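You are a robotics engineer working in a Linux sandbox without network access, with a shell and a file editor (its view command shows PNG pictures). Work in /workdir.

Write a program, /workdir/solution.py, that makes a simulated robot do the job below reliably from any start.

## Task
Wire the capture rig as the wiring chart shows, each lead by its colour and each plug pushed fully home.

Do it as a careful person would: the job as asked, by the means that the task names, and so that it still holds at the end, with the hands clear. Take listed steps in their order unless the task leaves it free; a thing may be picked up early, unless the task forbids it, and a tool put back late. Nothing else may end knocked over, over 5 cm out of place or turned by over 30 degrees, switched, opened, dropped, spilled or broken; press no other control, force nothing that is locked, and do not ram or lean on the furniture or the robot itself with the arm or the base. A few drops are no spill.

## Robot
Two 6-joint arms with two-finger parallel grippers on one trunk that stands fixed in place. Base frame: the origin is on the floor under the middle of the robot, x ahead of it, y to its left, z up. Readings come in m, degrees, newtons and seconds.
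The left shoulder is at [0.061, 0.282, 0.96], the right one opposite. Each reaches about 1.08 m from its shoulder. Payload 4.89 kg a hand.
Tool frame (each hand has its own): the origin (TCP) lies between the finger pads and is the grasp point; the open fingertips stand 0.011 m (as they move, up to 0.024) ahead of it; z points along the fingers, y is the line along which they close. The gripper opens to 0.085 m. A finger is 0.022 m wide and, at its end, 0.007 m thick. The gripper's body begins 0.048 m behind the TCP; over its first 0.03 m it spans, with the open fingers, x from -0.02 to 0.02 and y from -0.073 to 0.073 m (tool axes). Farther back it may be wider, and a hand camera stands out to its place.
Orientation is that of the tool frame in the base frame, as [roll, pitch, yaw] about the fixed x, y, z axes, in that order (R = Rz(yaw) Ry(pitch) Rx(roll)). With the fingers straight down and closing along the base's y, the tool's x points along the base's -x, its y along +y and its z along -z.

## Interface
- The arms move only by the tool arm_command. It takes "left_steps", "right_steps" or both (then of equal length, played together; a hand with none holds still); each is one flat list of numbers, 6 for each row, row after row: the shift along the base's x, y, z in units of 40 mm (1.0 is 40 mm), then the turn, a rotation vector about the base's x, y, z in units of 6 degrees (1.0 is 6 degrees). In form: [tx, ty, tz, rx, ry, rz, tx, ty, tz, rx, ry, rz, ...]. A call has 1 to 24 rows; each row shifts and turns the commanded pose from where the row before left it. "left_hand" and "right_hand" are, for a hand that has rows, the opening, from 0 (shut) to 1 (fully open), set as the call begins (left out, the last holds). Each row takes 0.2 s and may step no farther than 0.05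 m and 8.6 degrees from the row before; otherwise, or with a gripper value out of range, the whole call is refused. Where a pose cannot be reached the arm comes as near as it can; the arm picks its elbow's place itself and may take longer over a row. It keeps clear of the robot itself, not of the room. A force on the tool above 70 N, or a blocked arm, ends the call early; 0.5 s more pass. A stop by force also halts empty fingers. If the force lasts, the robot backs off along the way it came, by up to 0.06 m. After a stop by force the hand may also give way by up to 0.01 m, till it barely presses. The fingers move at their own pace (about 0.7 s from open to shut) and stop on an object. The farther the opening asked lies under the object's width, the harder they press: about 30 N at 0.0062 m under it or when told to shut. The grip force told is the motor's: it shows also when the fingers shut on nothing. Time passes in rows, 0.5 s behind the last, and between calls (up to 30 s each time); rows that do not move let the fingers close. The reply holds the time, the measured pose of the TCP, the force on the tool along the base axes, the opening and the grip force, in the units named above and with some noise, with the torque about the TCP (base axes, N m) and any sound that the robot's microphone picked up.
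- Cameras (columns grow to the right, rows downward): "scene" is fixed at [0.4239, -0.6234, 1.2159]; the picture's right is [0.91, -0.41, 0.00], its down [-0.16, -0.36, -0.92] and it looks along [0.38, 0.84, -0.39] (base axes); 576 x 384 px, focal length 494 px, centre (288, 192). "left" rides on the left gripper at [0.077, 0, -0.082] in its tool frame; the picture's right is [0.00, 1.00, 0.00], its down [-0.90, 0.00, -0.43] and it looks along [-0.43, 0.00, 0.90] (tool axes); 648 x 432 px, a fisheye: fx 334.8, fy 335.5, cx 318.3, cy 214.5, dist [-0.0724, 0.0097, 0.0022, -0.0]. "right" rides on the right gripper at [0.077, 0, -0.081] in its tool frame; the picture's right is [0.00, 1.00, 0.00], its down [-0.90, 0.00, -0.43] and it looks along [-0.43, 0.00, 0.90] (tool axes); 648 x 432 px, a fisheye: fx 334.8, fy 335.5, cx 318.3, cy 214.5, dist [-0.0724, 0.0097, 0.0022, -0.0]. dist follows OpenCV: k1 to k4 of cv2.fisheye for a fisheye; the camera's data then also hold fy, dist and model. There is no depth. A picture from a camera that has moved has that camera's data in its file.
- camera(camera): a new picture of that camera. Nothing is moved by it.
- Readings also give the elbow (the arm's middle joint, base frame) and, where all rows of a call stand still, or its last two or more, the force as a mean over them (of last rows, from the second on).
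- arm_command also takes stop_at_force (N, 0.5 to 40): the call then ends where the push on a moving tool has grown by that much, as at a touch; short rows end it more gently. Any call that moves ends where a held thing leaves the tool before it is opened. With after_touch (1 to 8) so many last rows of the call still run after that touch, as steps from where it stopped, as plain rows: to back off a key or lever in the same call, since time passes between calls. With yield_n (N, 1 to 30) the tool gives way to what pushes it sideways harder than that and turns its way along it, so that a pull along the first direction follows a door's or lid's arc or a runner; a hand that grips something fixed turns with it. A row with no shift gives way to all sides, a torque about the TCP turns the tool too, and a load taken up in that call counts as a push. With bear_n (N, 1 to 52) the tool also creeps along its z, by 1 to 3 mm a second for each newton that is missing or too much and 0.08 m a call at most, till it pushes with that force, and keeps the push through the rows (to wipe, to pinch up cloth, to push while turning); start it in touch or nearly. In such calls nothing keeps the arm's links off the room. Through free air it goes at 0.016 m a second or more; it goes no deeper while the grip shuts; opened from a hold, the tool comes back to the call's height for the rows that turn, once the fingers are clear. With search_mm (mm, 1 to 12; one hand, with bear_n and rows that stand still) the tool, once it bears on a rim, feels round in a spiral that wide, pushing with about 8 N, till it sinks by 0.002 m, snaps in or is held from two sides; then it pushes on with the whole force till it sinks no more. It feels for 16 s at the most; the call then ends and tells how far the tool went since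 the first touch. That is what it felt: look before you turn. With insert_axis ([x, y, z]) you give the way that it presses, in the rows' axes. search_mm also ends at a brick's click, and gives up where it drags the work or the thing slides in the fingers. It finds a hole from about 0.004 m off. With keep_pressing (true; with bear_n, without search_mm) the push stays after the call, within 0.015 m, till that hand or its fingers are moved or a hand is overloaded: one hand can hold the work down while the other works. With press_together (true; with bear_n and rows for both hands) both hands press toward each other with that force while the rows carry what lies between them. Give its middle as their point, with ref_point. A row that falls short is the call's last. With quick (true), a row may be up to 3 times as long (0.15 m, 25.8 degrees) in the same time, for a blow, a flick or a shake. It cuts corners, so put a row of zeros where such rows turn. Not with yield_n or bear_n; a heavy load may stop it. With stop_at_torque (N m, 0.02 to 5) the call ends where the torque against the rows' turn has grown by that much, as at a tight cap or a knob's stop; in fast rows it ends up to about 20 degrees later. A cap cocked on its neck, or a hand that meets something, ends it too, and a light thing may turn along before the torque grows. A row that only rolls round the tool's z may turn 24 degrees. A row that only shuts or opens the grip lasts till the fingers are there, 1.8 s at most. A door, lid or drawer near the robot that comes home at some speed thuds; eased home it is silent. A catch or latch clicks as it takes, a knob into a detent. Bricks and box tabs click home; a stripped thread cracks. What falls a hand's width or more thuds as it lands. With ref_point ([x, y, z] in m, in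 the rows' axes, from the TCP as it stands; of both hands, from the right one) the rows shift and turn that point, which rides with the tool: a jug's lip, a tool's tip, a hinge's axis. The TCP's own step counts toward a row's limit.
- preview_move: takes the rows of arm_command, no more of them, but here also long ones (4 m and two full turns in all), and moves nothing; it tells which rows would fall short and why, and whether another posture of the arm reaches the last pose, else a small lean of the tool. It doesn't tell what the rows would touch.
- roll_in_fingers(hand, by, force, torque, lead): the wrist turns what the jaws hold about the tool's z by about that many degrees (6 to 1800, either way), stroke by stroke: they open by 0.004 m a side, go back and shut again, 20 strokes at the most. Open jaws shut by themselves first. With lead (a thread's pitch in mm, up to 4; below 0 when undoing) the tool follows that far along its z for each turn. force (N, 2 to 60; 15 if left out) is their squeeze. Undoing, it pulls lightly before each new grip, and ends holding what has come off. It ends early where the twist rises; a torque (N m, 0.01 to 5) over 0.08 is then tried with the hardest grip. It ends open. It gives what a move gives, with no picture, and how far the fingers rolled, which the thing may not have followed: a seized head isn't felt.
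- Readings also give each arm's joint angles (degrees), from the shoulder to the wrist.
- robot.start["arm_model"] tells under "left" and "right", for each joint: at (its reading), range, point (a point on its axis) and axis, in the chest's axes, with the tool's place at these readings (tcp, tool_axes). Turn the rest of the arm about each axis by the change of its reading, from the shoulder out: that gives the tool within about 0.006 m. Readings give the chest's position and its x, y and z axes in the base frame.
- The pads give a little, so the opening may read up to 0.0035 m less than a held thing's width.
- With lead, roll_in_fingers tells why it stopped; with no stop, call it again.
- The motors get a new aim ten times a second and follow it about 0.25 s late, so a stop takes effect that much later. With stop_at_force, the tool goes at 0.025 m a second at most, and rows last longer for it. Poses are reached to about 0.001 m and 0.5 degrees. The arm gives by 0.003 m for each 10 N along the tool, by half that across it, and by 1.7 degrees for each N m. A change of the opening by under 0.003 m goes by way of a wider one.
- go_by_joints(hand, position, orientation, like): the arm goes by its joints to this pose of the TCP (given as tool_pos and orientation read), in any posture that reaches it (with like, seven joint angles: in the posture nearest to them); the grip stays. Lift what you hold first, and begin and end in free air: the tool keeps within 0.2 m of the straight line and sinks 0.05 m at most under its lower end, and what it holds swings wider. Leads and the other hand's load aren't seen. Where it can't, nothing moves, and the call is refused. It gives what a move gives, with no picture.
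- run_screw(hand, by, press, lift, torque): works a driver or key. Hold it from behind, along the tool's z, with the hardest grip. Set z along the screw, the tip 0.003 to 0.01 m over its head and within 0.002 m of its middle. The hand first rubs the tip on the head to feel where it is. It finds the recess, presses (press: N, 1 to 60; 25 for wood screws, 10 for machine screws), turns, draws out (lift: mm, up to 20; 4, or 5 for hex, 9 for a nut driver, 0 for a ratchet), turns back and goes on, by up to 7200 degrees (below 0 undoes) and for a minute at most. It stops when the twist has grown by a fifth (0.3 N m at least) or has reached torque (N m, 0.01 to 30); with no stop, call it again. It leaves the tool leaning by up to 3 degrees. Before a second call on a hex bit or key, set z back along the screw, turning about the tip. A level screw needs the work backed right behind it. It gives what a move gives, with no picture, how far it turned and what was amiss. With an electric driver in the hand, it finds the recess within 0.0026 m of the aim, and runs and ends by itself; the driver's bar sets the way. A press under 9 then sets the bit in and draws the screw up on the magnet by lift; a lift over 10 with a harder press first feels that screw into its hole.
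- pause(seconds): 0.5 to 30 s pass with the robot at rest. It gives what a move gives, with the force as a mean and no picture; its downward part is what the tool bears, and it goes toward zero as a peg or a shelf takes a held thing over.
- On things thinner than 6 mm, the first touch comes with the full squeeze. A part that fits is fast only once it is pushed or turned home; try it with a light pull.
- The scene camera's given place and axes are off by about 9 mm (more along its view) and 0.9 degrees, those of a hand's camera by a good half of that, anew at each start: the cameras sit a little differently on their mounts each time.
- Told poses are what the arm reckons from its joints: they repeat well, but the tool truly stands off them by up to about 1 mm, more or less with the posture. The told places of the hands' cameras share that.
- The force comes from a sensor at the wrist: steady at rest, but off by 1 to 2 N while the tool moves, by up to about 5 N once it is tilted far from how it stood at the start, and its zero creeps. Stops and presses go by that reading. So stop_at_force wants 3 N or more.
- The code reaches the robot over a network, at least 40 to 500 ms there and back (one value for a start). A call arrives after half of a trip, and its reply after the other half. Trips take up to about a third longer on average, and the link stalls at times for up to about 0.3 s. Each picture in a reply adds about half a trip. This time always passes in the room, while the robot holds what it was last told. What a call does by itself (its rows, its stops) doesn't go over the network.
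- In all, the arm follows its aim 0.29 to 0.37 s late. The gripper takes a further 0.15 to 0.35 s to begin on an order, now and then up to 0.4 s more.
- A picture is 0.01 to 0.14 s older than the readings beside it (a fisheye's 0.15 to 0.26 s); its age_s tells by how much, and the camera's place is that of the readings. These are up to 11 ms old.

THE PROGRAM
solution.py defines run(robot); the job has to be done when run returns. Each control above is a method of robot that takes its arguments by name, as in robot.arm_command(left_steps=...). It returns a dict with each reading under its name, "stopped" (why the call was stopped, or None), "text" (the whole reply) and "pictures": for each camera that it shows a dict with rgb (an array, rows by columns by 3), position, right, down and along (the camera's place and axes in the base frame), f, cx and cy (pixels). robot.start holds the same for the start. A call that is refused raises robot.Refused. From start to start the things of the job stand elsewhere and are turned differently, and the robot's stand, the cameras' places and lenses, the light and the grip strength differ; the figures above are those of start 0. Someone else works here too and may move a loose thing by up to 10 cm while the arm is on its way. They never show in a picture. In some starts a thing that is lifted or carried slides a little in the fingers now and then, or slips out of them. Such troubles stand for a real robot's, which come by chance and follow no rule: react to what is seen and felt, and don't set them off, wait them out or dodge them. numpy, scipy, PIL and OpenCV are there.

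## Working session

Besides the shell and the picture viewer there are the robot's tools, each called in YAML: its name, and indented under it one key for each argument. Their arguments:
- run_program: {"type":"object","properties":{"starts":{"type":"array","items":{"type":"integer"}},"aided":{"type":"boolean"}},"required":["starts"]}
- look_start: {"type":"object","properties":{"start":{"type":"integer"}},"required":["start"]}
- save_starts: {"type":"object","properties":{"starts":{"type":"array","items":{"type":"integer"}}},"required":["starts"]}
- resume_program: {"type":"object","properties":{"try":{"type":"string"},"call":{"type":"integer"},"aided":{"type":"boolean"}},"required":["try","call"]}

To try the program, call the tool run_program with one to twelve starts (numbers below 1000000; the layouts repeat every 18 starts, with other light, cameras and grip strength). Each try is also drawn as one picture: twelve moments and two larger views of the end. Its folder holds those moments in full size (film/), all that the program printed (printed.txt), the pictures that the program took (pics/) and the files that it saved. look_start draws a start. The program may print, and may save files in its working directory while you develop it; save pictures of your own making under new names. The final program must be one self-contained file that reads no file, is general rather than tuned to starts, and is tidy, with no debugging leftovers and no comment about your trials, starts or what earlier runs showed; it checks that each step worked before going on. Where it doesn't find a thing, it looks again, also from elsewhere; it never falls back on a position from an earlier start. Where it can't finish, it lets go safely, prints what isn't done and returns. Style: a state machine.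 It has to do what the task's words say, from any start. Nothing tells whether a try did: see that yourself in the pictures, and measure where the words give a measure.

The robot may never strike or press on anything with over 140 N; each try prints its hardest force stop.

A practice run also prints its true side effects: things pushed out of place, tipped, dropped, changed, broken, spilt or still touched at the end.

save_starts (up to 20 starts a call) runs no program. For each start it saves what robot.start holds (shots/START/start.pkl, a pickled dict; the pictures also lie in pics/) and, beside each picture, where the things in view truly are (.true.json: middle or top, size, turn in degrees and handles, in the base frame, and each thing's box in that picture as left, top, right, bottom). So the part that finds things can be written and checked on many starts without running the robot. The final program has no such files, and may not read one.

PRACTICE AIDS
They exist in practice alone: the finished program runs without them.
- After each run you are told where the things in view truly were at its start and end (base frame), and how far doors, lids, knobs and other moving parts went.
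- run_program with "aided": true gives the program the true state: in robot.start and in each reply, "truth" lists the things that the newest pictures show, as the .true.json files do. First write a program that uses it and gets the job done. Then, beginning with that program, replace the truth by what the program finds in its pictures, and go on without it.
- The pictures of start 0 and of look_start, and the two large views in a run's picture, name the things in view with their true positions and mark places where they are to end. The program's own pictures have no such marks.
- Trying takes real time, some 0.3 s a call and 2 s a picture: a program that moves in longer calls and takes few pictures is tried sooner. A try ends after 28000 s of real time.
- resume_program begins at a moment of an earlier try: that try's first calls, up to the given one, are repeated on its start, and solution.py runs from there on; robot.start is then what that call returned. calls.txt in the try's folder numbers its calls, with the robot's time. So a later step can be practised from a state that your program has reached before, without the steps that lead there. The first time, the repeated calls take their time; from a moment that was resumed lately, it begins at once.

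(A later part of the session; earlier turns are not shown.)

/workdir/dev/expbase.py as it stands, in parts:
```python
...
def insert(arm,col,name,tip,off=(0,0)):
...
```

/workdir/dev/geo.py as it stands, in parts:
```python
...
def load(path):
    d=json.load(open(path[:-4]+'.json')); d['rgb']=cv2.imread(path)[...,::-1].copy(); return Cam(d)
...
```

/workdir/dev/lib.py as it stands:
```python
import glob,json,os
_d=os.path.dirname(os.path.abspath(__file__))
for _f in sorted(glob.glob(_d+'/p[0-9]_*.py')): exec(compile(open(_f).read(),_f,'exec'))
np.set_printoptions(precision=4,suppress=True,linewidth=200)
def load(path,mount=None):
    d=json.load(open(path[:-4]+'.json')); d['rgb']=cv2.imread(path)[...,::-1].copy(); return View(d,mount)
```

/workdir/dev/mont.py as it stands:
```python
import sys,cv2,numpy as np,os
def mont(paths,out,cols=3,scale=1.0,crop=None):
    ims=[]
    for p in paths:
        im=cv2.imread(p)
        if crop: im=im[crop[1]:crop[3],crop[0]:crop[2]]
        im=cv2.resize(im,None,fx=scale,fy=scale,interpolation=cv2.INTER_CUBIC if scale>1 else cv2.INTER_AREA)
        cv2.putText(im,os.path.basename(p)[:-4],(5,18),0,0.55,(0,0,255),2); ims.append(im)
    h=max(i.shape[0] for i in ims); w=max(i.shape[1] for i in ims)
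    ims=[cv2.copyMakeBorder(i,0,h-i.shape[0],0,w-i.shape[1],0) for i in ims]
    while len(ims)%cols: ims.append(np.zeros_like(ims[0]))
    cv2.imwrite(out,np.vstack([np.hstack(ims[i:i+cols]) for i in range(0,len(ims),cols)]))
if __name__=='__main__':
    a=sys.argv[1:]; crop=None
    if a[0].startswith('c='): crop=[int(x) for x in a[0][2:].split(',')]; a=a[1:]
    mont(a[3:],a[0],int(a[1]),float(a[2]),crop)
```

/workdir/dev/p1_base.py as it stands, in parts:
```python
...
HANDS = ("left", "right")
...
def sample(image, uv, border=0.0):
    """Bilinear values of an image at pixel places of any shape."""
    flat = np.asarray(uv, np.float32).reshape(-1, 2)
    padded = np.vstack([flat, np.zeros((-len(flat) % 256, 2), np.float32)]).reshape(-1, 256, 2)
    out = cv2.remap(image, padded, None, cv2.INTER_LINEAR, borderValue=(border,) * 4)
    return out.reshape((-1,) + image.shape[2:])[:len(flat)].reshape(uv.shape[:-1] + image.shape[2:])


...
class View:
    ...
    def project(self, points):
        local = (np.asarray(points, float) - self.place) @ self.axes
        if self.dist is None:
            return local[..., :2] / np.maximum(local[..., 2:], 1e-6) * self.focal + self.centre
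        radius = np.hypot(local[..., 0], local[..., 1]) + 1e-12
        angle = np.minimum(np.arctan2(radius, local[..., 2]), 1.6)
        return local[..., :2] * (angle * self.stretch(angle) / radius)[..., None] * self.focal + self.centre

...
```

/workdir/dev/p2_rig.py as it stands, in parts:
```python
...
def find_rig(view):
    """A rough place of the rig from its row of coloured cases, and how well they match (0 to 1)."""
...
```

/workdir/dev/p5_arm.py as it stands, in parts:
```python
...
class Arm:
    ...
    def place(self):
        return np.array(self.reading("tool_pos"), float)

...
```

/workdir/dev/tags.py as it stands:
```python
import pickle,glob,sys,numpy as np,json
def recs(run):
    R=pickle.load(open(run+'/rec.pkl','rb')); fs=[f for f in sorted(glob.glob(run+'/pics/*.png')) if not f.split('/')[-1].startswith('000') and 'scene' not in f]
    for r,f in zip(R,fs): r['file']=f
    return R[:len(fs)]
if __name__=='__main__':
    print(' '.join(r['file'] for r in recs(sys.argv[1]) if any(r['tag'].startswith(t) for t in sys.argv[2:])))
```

View /workdir/v/a.png

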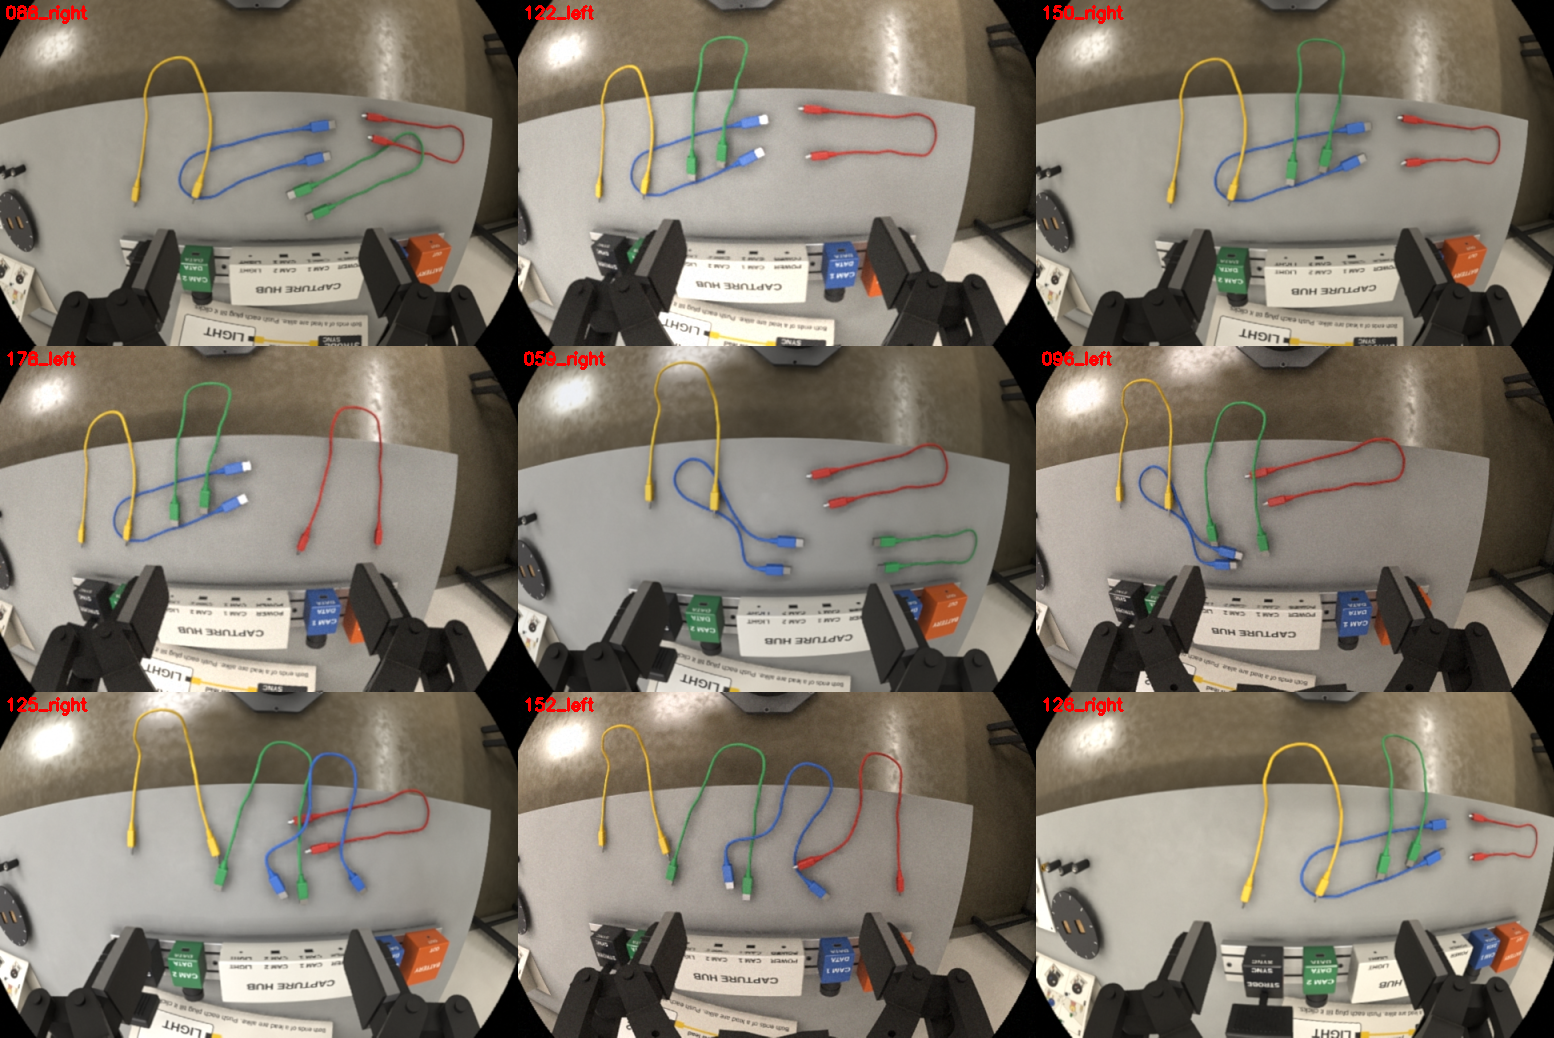

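View /workdir/v/b.png

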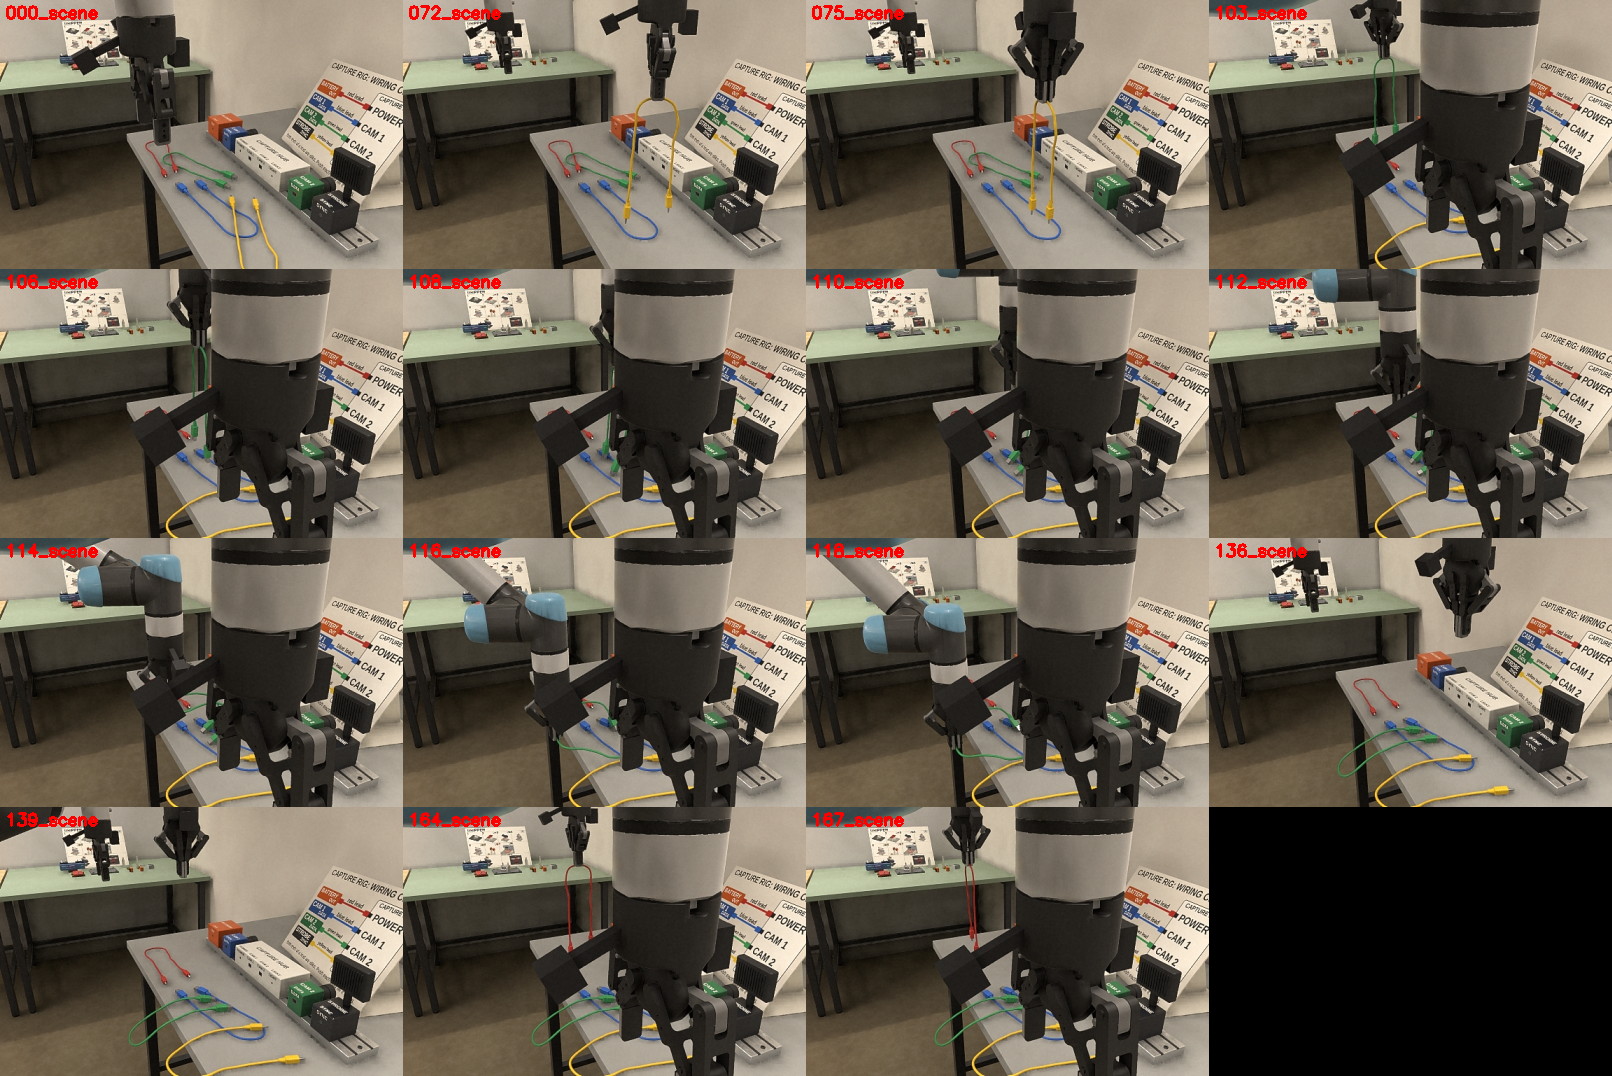

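```bash
cd /workdir; python3 - <<'E'
import sys; sys.path.insert(0,'dev')
from tags import recs
for s in (0,3,9):
    print(s,[(r['tag'],r['file'].split('/')[-1][:3]) for r in recs(f'runs/005_start{s}') if not r['tag'].startswith(('survey',))])
E
python3 dev/mont.py c=218,150,418,380 v/a.png 6 1.6 $(python3 dev/tags.py runs/005_start0 "near" "grip" "held")
```

```text
0 [('over yellow', '032'), ('above yellow', '034'), ('pre yellow', '037'), ('near yellow', '039'), ('grip yellow', '043'), ('held yellow STROBE SYNC', '049'), ('in yellow STROBE SYNC', '067'), ('over yellow', '072'), ('above yellow', '075'), ('pre yellow', '077'), ('near yellow', '080'), ('grip yellow', '083'), ('held yellow hub LIGHT', '088'), ('in yellow hub LIGHT', '098'), ('over green', '103'), ('above green', '105'), ('pre green', '108'), ('near green', '110'), ('grip green', '113'), ('held green hub CAM 2', '118'), ('in green hub CAM 2', '130'), ('over green', '135'), ('above green', '137'), ('pre green', '139'), ('near green', '142'), ('grip green', '145'), ('held green CAM 2 DATA', '150'), ('in green CAM 2 DATA', '166'), ('over blue', '171'), ('above blue', '174'), ('pre blue', '176'), ('near blue', '178'), ('grip blue', '182'), ('held blue hub CAM 1', '186'), ('in blue hub CAM 1', '202'), ('over blue', '206'), ('above blue', '208'), ('pre blue', '211'), ('near blue', '213'), ('grip blue', '216'), ('held blue CAM 1 DATA', '221'), ('in blue CAM 1 DATA', '236'), ('over red', '240'), ('above red', '242'), ('pre red', '245'), ('near red', '247'), ('grip red', '250'), ('held red BATTERY OUT', '255'), ('in red BATTERY OUT', '267'), ('over red', '272'), ('above red', '274'), ('pre red', '276'), ('near red', '278'), ('grip red', '282'), ('held red hub POWER', '286'), ('in red hub POWER', '299'), ('end', '303')]
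3 [('over yellow', '031'), ('above yellow', '034'), ('pre yellow', '036'), ('near yellow', '038'), ('grip yellow', '042'), ('held yellow STROBE SYNC', '047'), ('in yellow STROBE SYNC', '064'), ('over yellow', '069'), ('above yellow', '072'), ('pre yellow', '075'), ('near yellow', '077'), ('grip yellow', '081'), ('held yellow hub LIGHT', '086'), ('in yellow hub LIGHT', '103'), ('over green', '108'), ('above green', '110'), ('pre green', '112'), ('near green', '115'), ('grip green', '118'), ('held green hub CAM 2', '123'), ('in green hub CAM 2', '139'), ('over green', '144'), ('above green', '146'), ('pre green', '148'), ('near green', '150'), ('grip green', '154'), ('held green CAM 2 DATA', '158'), ('in green CAM 2 DATA', '174'), ('over blue', '180'), ('above blue', '182'), ('pre blue', '184'), ('near blue', '186'), ('grip blue', '190'), ('held blue hub CAM 1', '194'), ('in blue hub CAM 1', '204'), ('over blue', '209'), ('above blue', '211'), ('pre blue', '213'), ('near blue', '215'), ('grip blue', '219'), ('held blue CAM 1 DATA', '223'), ('in blue CAM 1 DATA', '233'), ('over red', '237'), ('above red', '239'), ('pre red', '242'), ('near red', '244'), ('grip red', '247'), ('held red BATTERY OUT', '251'), ('in red BATTERY OUT', '264'), ('over red', '269'), ('above red', '271'), ('pre red', '273'), ('near red', '275'), ('grip red', '278'), ('held red hub POWER', '283'), ('in red hub POWER', '296'), ('end', '300')]
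9 [('over yellow', '031'), ('above yellow', '034'), ('pre yellow', '036'), ('near yellow', '038'), ('grip yellow', '042'), ('held yellow STROBE SYNC', '047'), ('in yellow STROBE SYNC', '064'), ('over yellow', '069'), ('above yellow', '072'), ('pre yellow', '074'), ('near yellow', '076'), ('grip yellow', '080'), ('held yellow hub LIGHT', '085'), ('in yellow hub LIGHT', '102'), ('over green', '107'), ('above green', '110'), ('pre green', '112'), ('near green', '114'), ('grip green', '118'), ('held green hub CAM 2', '123'), ('in green hub CAM 2', '139'), ('over green', '144'), ('above green', '146'), ('pre green', '148'), ('near green', '150'), ('grip green', '154'), ('held green CAM 2 DATA', '158'), ('in green CAM 2 DATA', '172'), ('over blue', '178'), ('above blue', '180'), ('pre blue', '182'), ('near blue', '184'), ('grip blue', '188'), ('held blue hub CAM 1', '192'), ('in blue hub CAM 1', '208'), ('over blue', '212'), ('above blue', '215'), ('pre blue', '217'), ('near blue', '219'), ('grip blue', '222'), ('held blue CAM 1 DATA', '227'), ('in blue CAM 1 DATA', '242'), ('over red', '246'), ('above red', '248'), ('pre red', '251'), ('near red', '253'), ('grip red', '256'), ('held red BATTERY OUT', '260'), ('in red BATTERY OUT', '273'), ('over red', '278'), ('above red', '280'), ('pre red', '282'), ('near red', '284'), ('grip red', '287'), ('held red hub POWER', '292'), ('in red hub POWER', '304'), ('end', '309')]
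```

View /workdir/v/a.png

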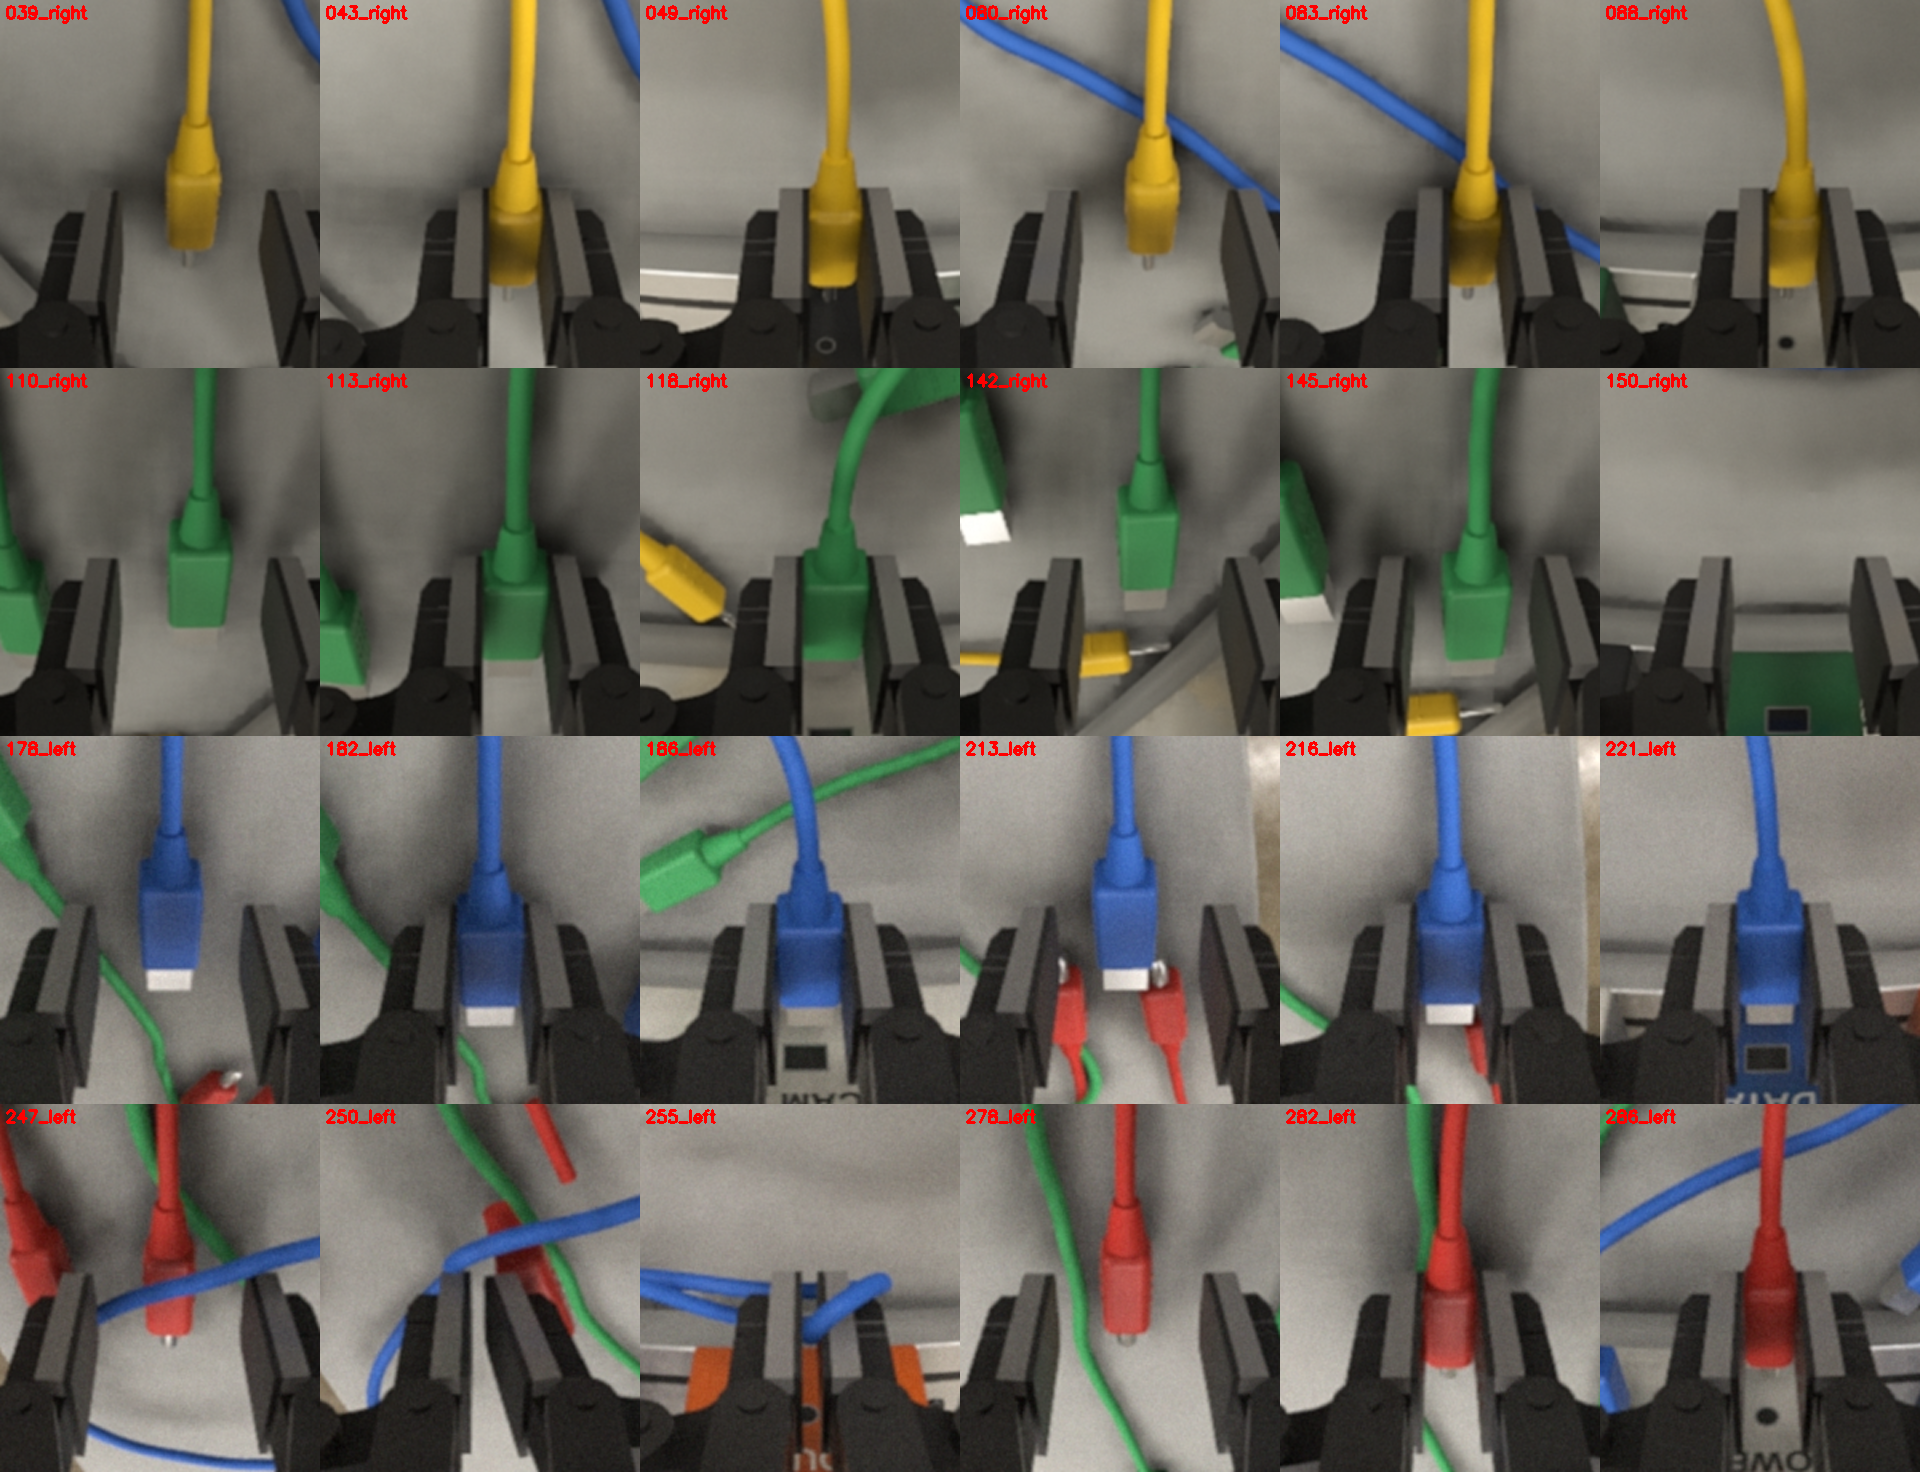

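```bash
cd /workdir; ls shots/0 shots/0/pics; python3 - <<'E'
import json
d=json.load(open('shots/0/pics/000_left.true.json')); print(json.dumps(d)[:1500])
import cv2; print(cv2.__version__, hasattr(cv2,'ximgproc'))
import scipy,numpy; print(scipy.__version__,numpy.__version__)
E
cat dev/geo.py | head -40
```

```text
shots/0:
pics
start.pkl

shots/0/pics:
000_left.json
000_left.png
000_left.true.json
000_right.json
000_right.png
000_right.true.json
000_scene.json
000_scene.png
000_scene.true.json
{"time_s": 0.0, "things": [{"name": "red lead", "centre": [0.68, 0.319, 0.743], "corners": [[0.651, 0.206, 0.746], [0.69, 0.218, 0.747], [0.717, 0.395, 0.742], [0.663, 0.404, 0.742]], "top_z": 0.747, "box": [242, 121, 424, 183]}, {"name": "red plug", "centre": [0.65, 0.183, 0.746], "size": [0.012, 0.012, 0.05], "yaw": 176.0, "tilt": 90, "foot_top_z": [0.74, 0.752], "box": [203, 118, 245, 133]}, {"name": "red plug", "centre": [0.686, 0.196, 0.747], "size": [0.012, 0.012, 0.05], "yaw": 170.0, "tilt": 88, "foot_top_z": [0.74, 0.754], "box": [216, 148, 257, 163]}, {"name": "blue lead", "centre": [0.717, -0.042, 0.743], "corners": [[0.672, 0.067, 0.747], [0.711, -0.126, 0.742], [0.757, -0.123, 0.742], [0.723, 0.061, 0.747]], "top_z": 0.747, "box": [54, 151, 143, 218]}, {"name": "blue plug", "centre": [0.668, 0.091, 0.747], "size": [0.015, 0.014, 0.053], "yaw": 10.0, "tilt": 90, "foot_top_z": [0.74, 0.754], "box": [137, 136, 175, 156]}, {"name": "blue plug", "centre": [0.718, 0.085, 0.747], "size": [0.015, 0.014, 0.053], "yaw": 11.0, "tilt": 90, "foot_top_z": [0.74, 0.754], "box": [141, 175, 177, 195]}, {"name": "green lead", "centre": [0.731, 0.205, 0.744], "corners": [[0.671, 0.265, 0.744], [0.759, 0.091, 0.747], [0.796, 0.124, 0.747], [0.72, 0.291, 0.747]], "top_z": 0.747, "box":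 [168, 137, 321, 241]}, {"name": "green plug", "centre": [0.768, 0.068, 0.747], "size": [0.015, 0.014, 0.053], "yaw": -158.0, "tilt": 90, "foot_top_z": [0.74, 0.754], "box": [139, 210, 169, 231]}, {"name
4.12.0 False
1.16.1 2.3.5
import numpy as np, cv2, json
from scipy.spatial.transform import Rotation as Rot
class Cam:
    def __init__(s,d):
        s.p=np.array(d['position'],float)
        R=np.array([d['right'],d['down'],d['along']],float).T
        u,_,vt=np.linalg.svd(R); s.R=u@vt
        s.fx=d['f']; s.fy=d.get('fy',d['f']); s.cx=d['cx']; s.cy=d['cy']
        s.k=np.array(d['dist'],float) if d.get('model')=='fisheye' else None
        s.rgb=d.get('rgb')
    def proj(s,P):
        q=(np.asarray(P,float)-s.p)@s.R
        if s.k is None:
            return np.stack([s.fx*q[...,0]/q[...,2]+s.cx,s.fy*q[...,1]/q[...,2]+s.cy],-1)
        r=np.hypot(q[...,0],q[...,1])+1e-12; t=np.arctan2(r,q[...,2]); t2=t*t
        td=t*(1+t2*(s.k[0]+t2*(s.k[1]+t2*(s.k[2]+t2*s.k[3]))))
        return np.stack([s.fx*td*q[...,0]/r+s.cx,s.fy*td*q[...,1]/r+s.cy],-1)
    def ray(s,uv):
        uv=np.asarray(uv,float); a=(uv[...,0]-s.cx)/s.fx; b=(uv[...,1]-s.cy)/s.fy
        if s.k is None:
            d=np.stack([a,b,np.ones_like(a)],-1); d/=np.linalg.norm(d,axis=-1,keepdims=True)
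        else:
            td=np.hypot(a,b)+1e-12; t=td.copy()
            for _ in range(12):
                t2=t*t; t=td/(1+t2*(s.k[0]+t2*(s.k[1]+t2*(s.k[2]+t2*s.k[3]))))
            d=np.stack([np.sin(t)*a/td,np.sin(t)*b/td,np.cos(t)],-1)
        return d@s.R.T
    def on_z(s,uv,z):
        d=s.ray(uv); return s.p+d*((z-s.p[2])/d[...,2])[...,None]
def load(path):
    d=json.load(open(path[:-4]+'.json')); d['rgb']=cv2.imread(path)[...,::-1].copy(); return Cam(d)
def ortho(c,x0,x1,y0,y1,z,res):
    X,Y=np.meshgrid(np.arange(x1,x0,-res),np.arange(y1,y0,-res),indexing='ij')
    uv=c.proj(np.stack([X,Y,np.full_like(X,z)],-1)).astype(np.float32)
    return cv2.remap(c.rgb,uv[...,0],uv[...,1],cv2.INTER_CUBIC)
```

```bash
cd /workdir; cat > dev/t4.py <<'E'
import json,glob,numpy as np,cv2
COL={'red':(0,0,220),'blue':(220,80,0),'green':(0,150,0),'yellow':(0,190,230)}
ims=[]
for s in range(18):
    T={}
    for f in glob.glob(f'shots/{s}/pics/*.true.json'):
        for t in json.load(open(f))['things']: T[(t['name'],tuple(t['centre']))]=t
    if s==0: print({k[0] for k in T})
    hub=[t for k,t in T.items() if 'hub' in k[0].lower()]
    if s==0: print(hub[:2])
    c=hub[0]['centre']; hx=0.8125 if c[0]<0.875 else 0.8625; hy=c[1]
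    im=np.full((230,560,3),255,np.uint8); P=lambda p:(int(280-(p[1]-hy)*550),int(30-(p[0]-hx)*550))
    cv2.line(im,P([hx,hy+.32]),P([hx,hy-.32]),(0,0,0),2); cv2.line(im,P([hx-.247,hy+.455]),P([hx-.247,hy-.6]),(150,150,150),1)
    for y in (.26,.165,.078,.026,-.026,-.078,-.165,-.25): cv2.circle(im,P([hx,hy+y]),3,(0,0,0),-1)
    for k,t in T.items():
        w=k[0].split()
        if w[0] in COL and w[1]=='lead': cv2.polylines(im,[np.array([P(p) for p in t['corners']])],True,COL[w[0]],1)
        if w[0] in COL and w[1]=='plug':
            a=np.array([np.cos(np.radians(t['yaw']+90)),np.sin(np.radians(t['yaw']+90)),0])*.025; p=np.array(t['centre']); cv2.line(im,P(p-a),P(p+a),COL[w[0]],5)
    cv2.putText(im,f'{s} {hx} {hy}',(5,18),0,.5,(0,0,0),1); ims.append(im)
cv2.imwrite('v/a.png',np.vstack([np.hstack(ims[i:i+3]) for i in range(0,18,3)]))
E
python3 dev/t4.py
```

```text
{'green lead', 'blue lead', 'blue plug', 'red lead', 'yellow lead', 'yellow plug', 'red plug', 'green plug'}
[]Traceback (most recent call last):
  File "/workdir/dev/t4.py", line 11, in <module>
    c=hub[0]['centre']; hx=0.8125 if c[0]<0.875 else 0.8625; hy=c[1]
      ~~~^^^
IndexError: list index out of range
```

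View /workdir/v/a.png

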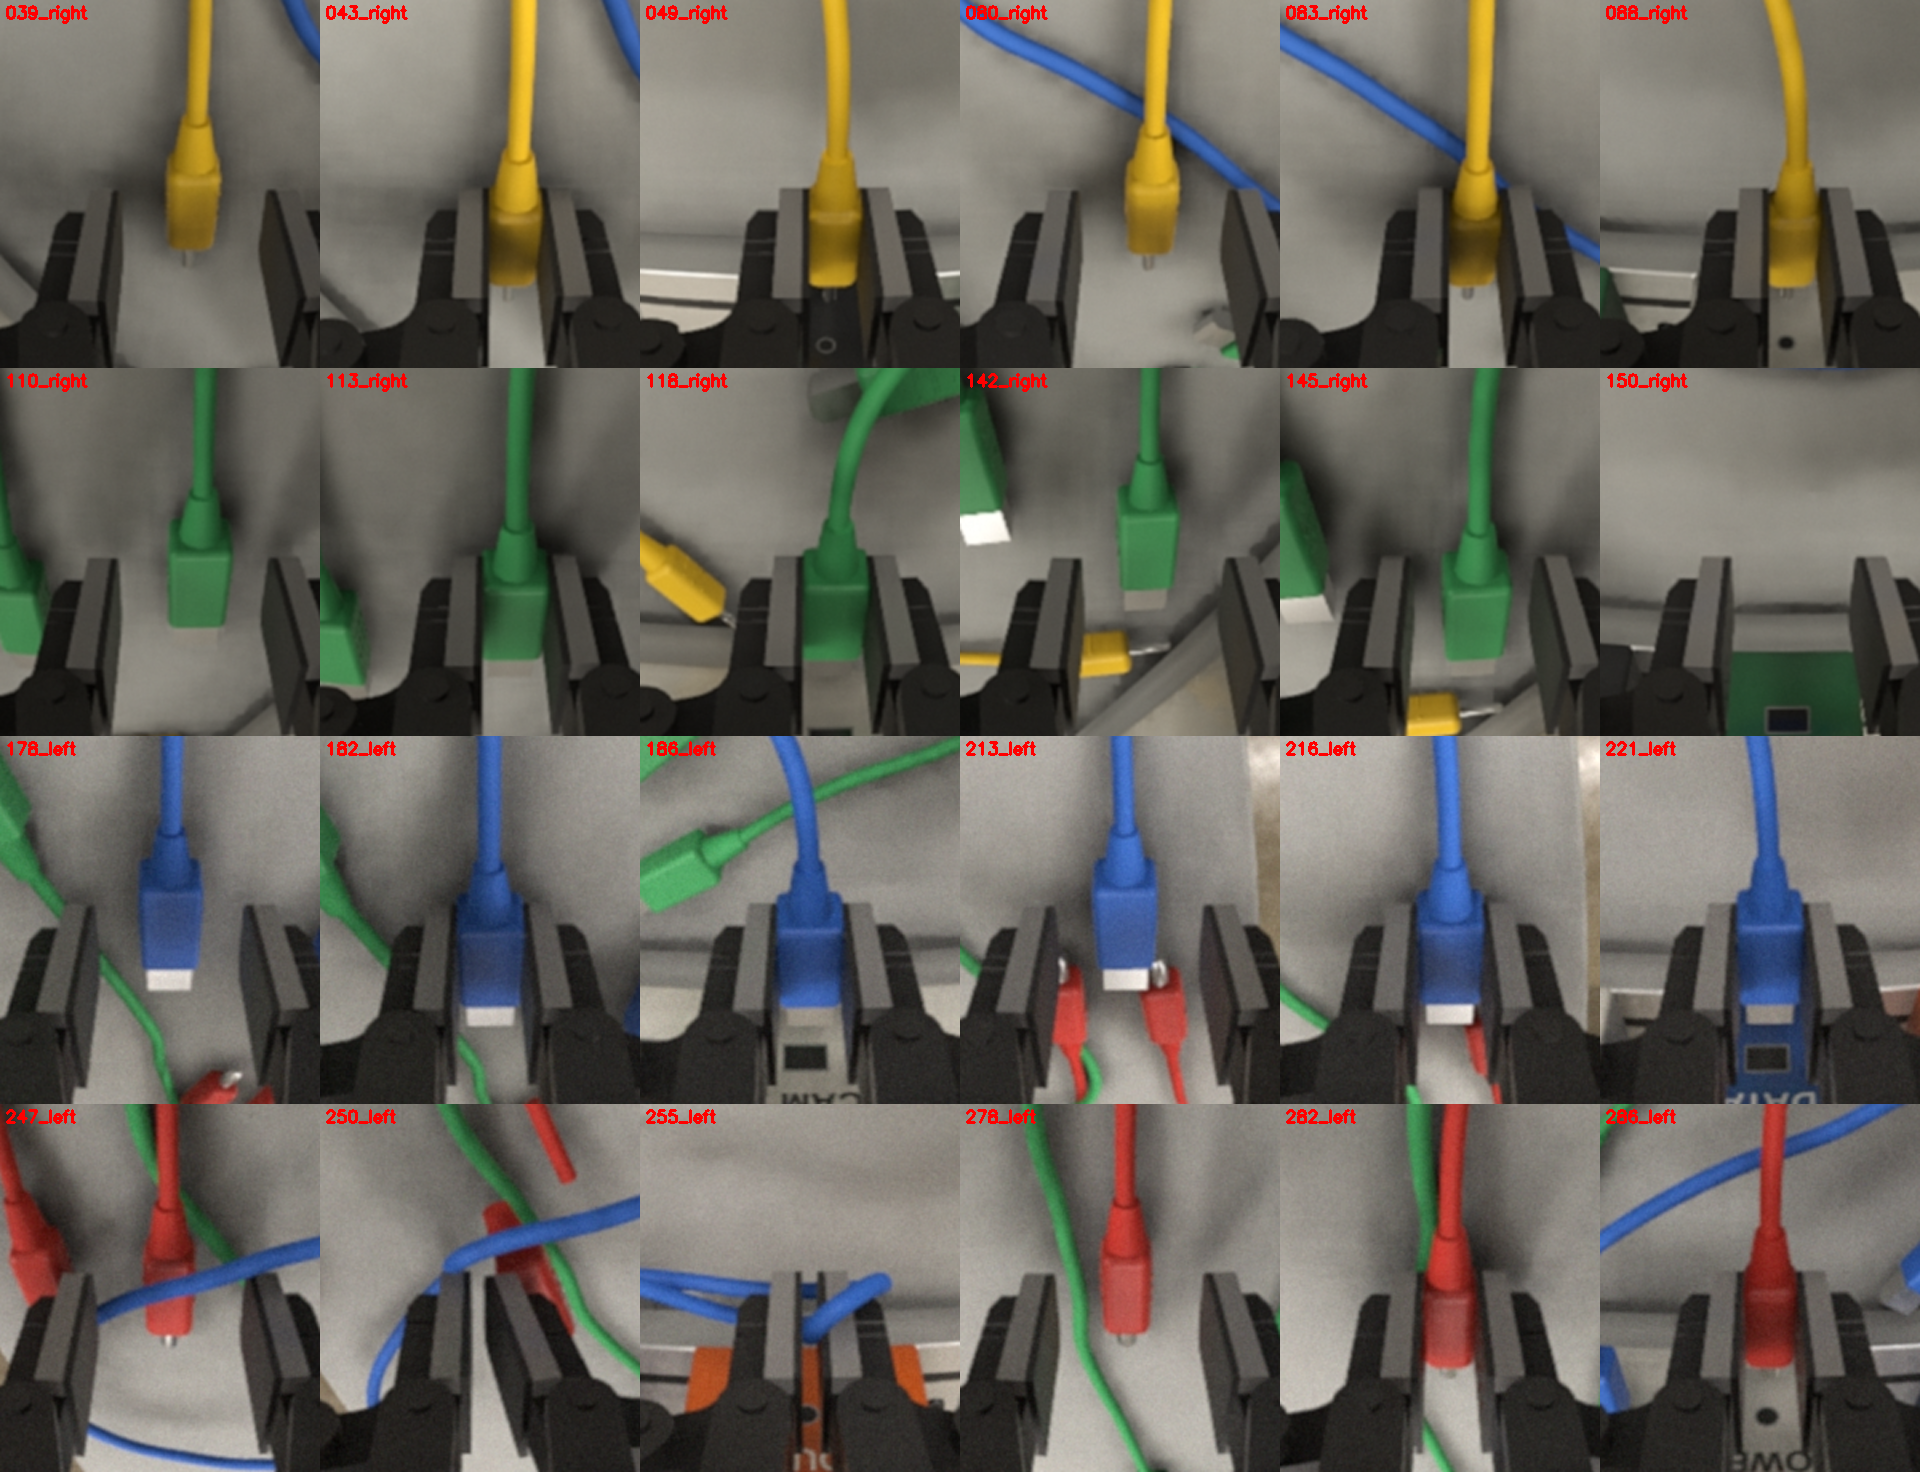

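```bash
cd /workdir; cat > dev/t4.py <<'E'
import sys; sys.path.insert(0,'dev')
from lib import *
ims=[]
for s in range(18):
    rig,sc=find_rig(load(f'shots/{s}/pics/000_scene.png'))
    hx=min((0.8125,0.8625),key=lambda x:abs(x-rig.origin[0])); hy=min((-0.085,-0.035,0.015,0.065),key=lambda x:abs(x-rig.origin[1]))
    X,Y=np.meshgrid(np.arange(0.03,-0.30,-0.0016),np.arange(0.5,-0.5,-0.0016),indexing='ij'); P=np.stack([X+hx,Y+hy,0*X+0.743],-1)
    vs=[load(f'shots/{s}/pics/000_{h}.png') for h in HANDS]
    A=[sample(v.rgb.astype(np.float32),v.project(P)) for v in vs]; mid=(vs[0].place[1]+vs[1].place[1])/2
    im=np.where((P[...,1]>mid)[...,None],A[0],A[1])[...,::-1].astype(np.uint8).copy()
    for y in (.26,.165,.078,.026,-.026,-.078,-.165,-.25): cv2.circle(im,(int((0.5-y)/0.0016),int(0.03/0.0016)),3,(255,0,255),-1)
    cv2.putText(im,f'{s} {hx} {hy} {rig.origin[:2].round(3)}',(5,200),0,.5,(255,255,255),1); ims.append(im)
cv2.imwrite('v/c.png',np.vstack([np.hstack(ims[i:i+3]) for i in range(0,18,3)]))
E
python3 dev/t4.py
```

```text
(no output)
```

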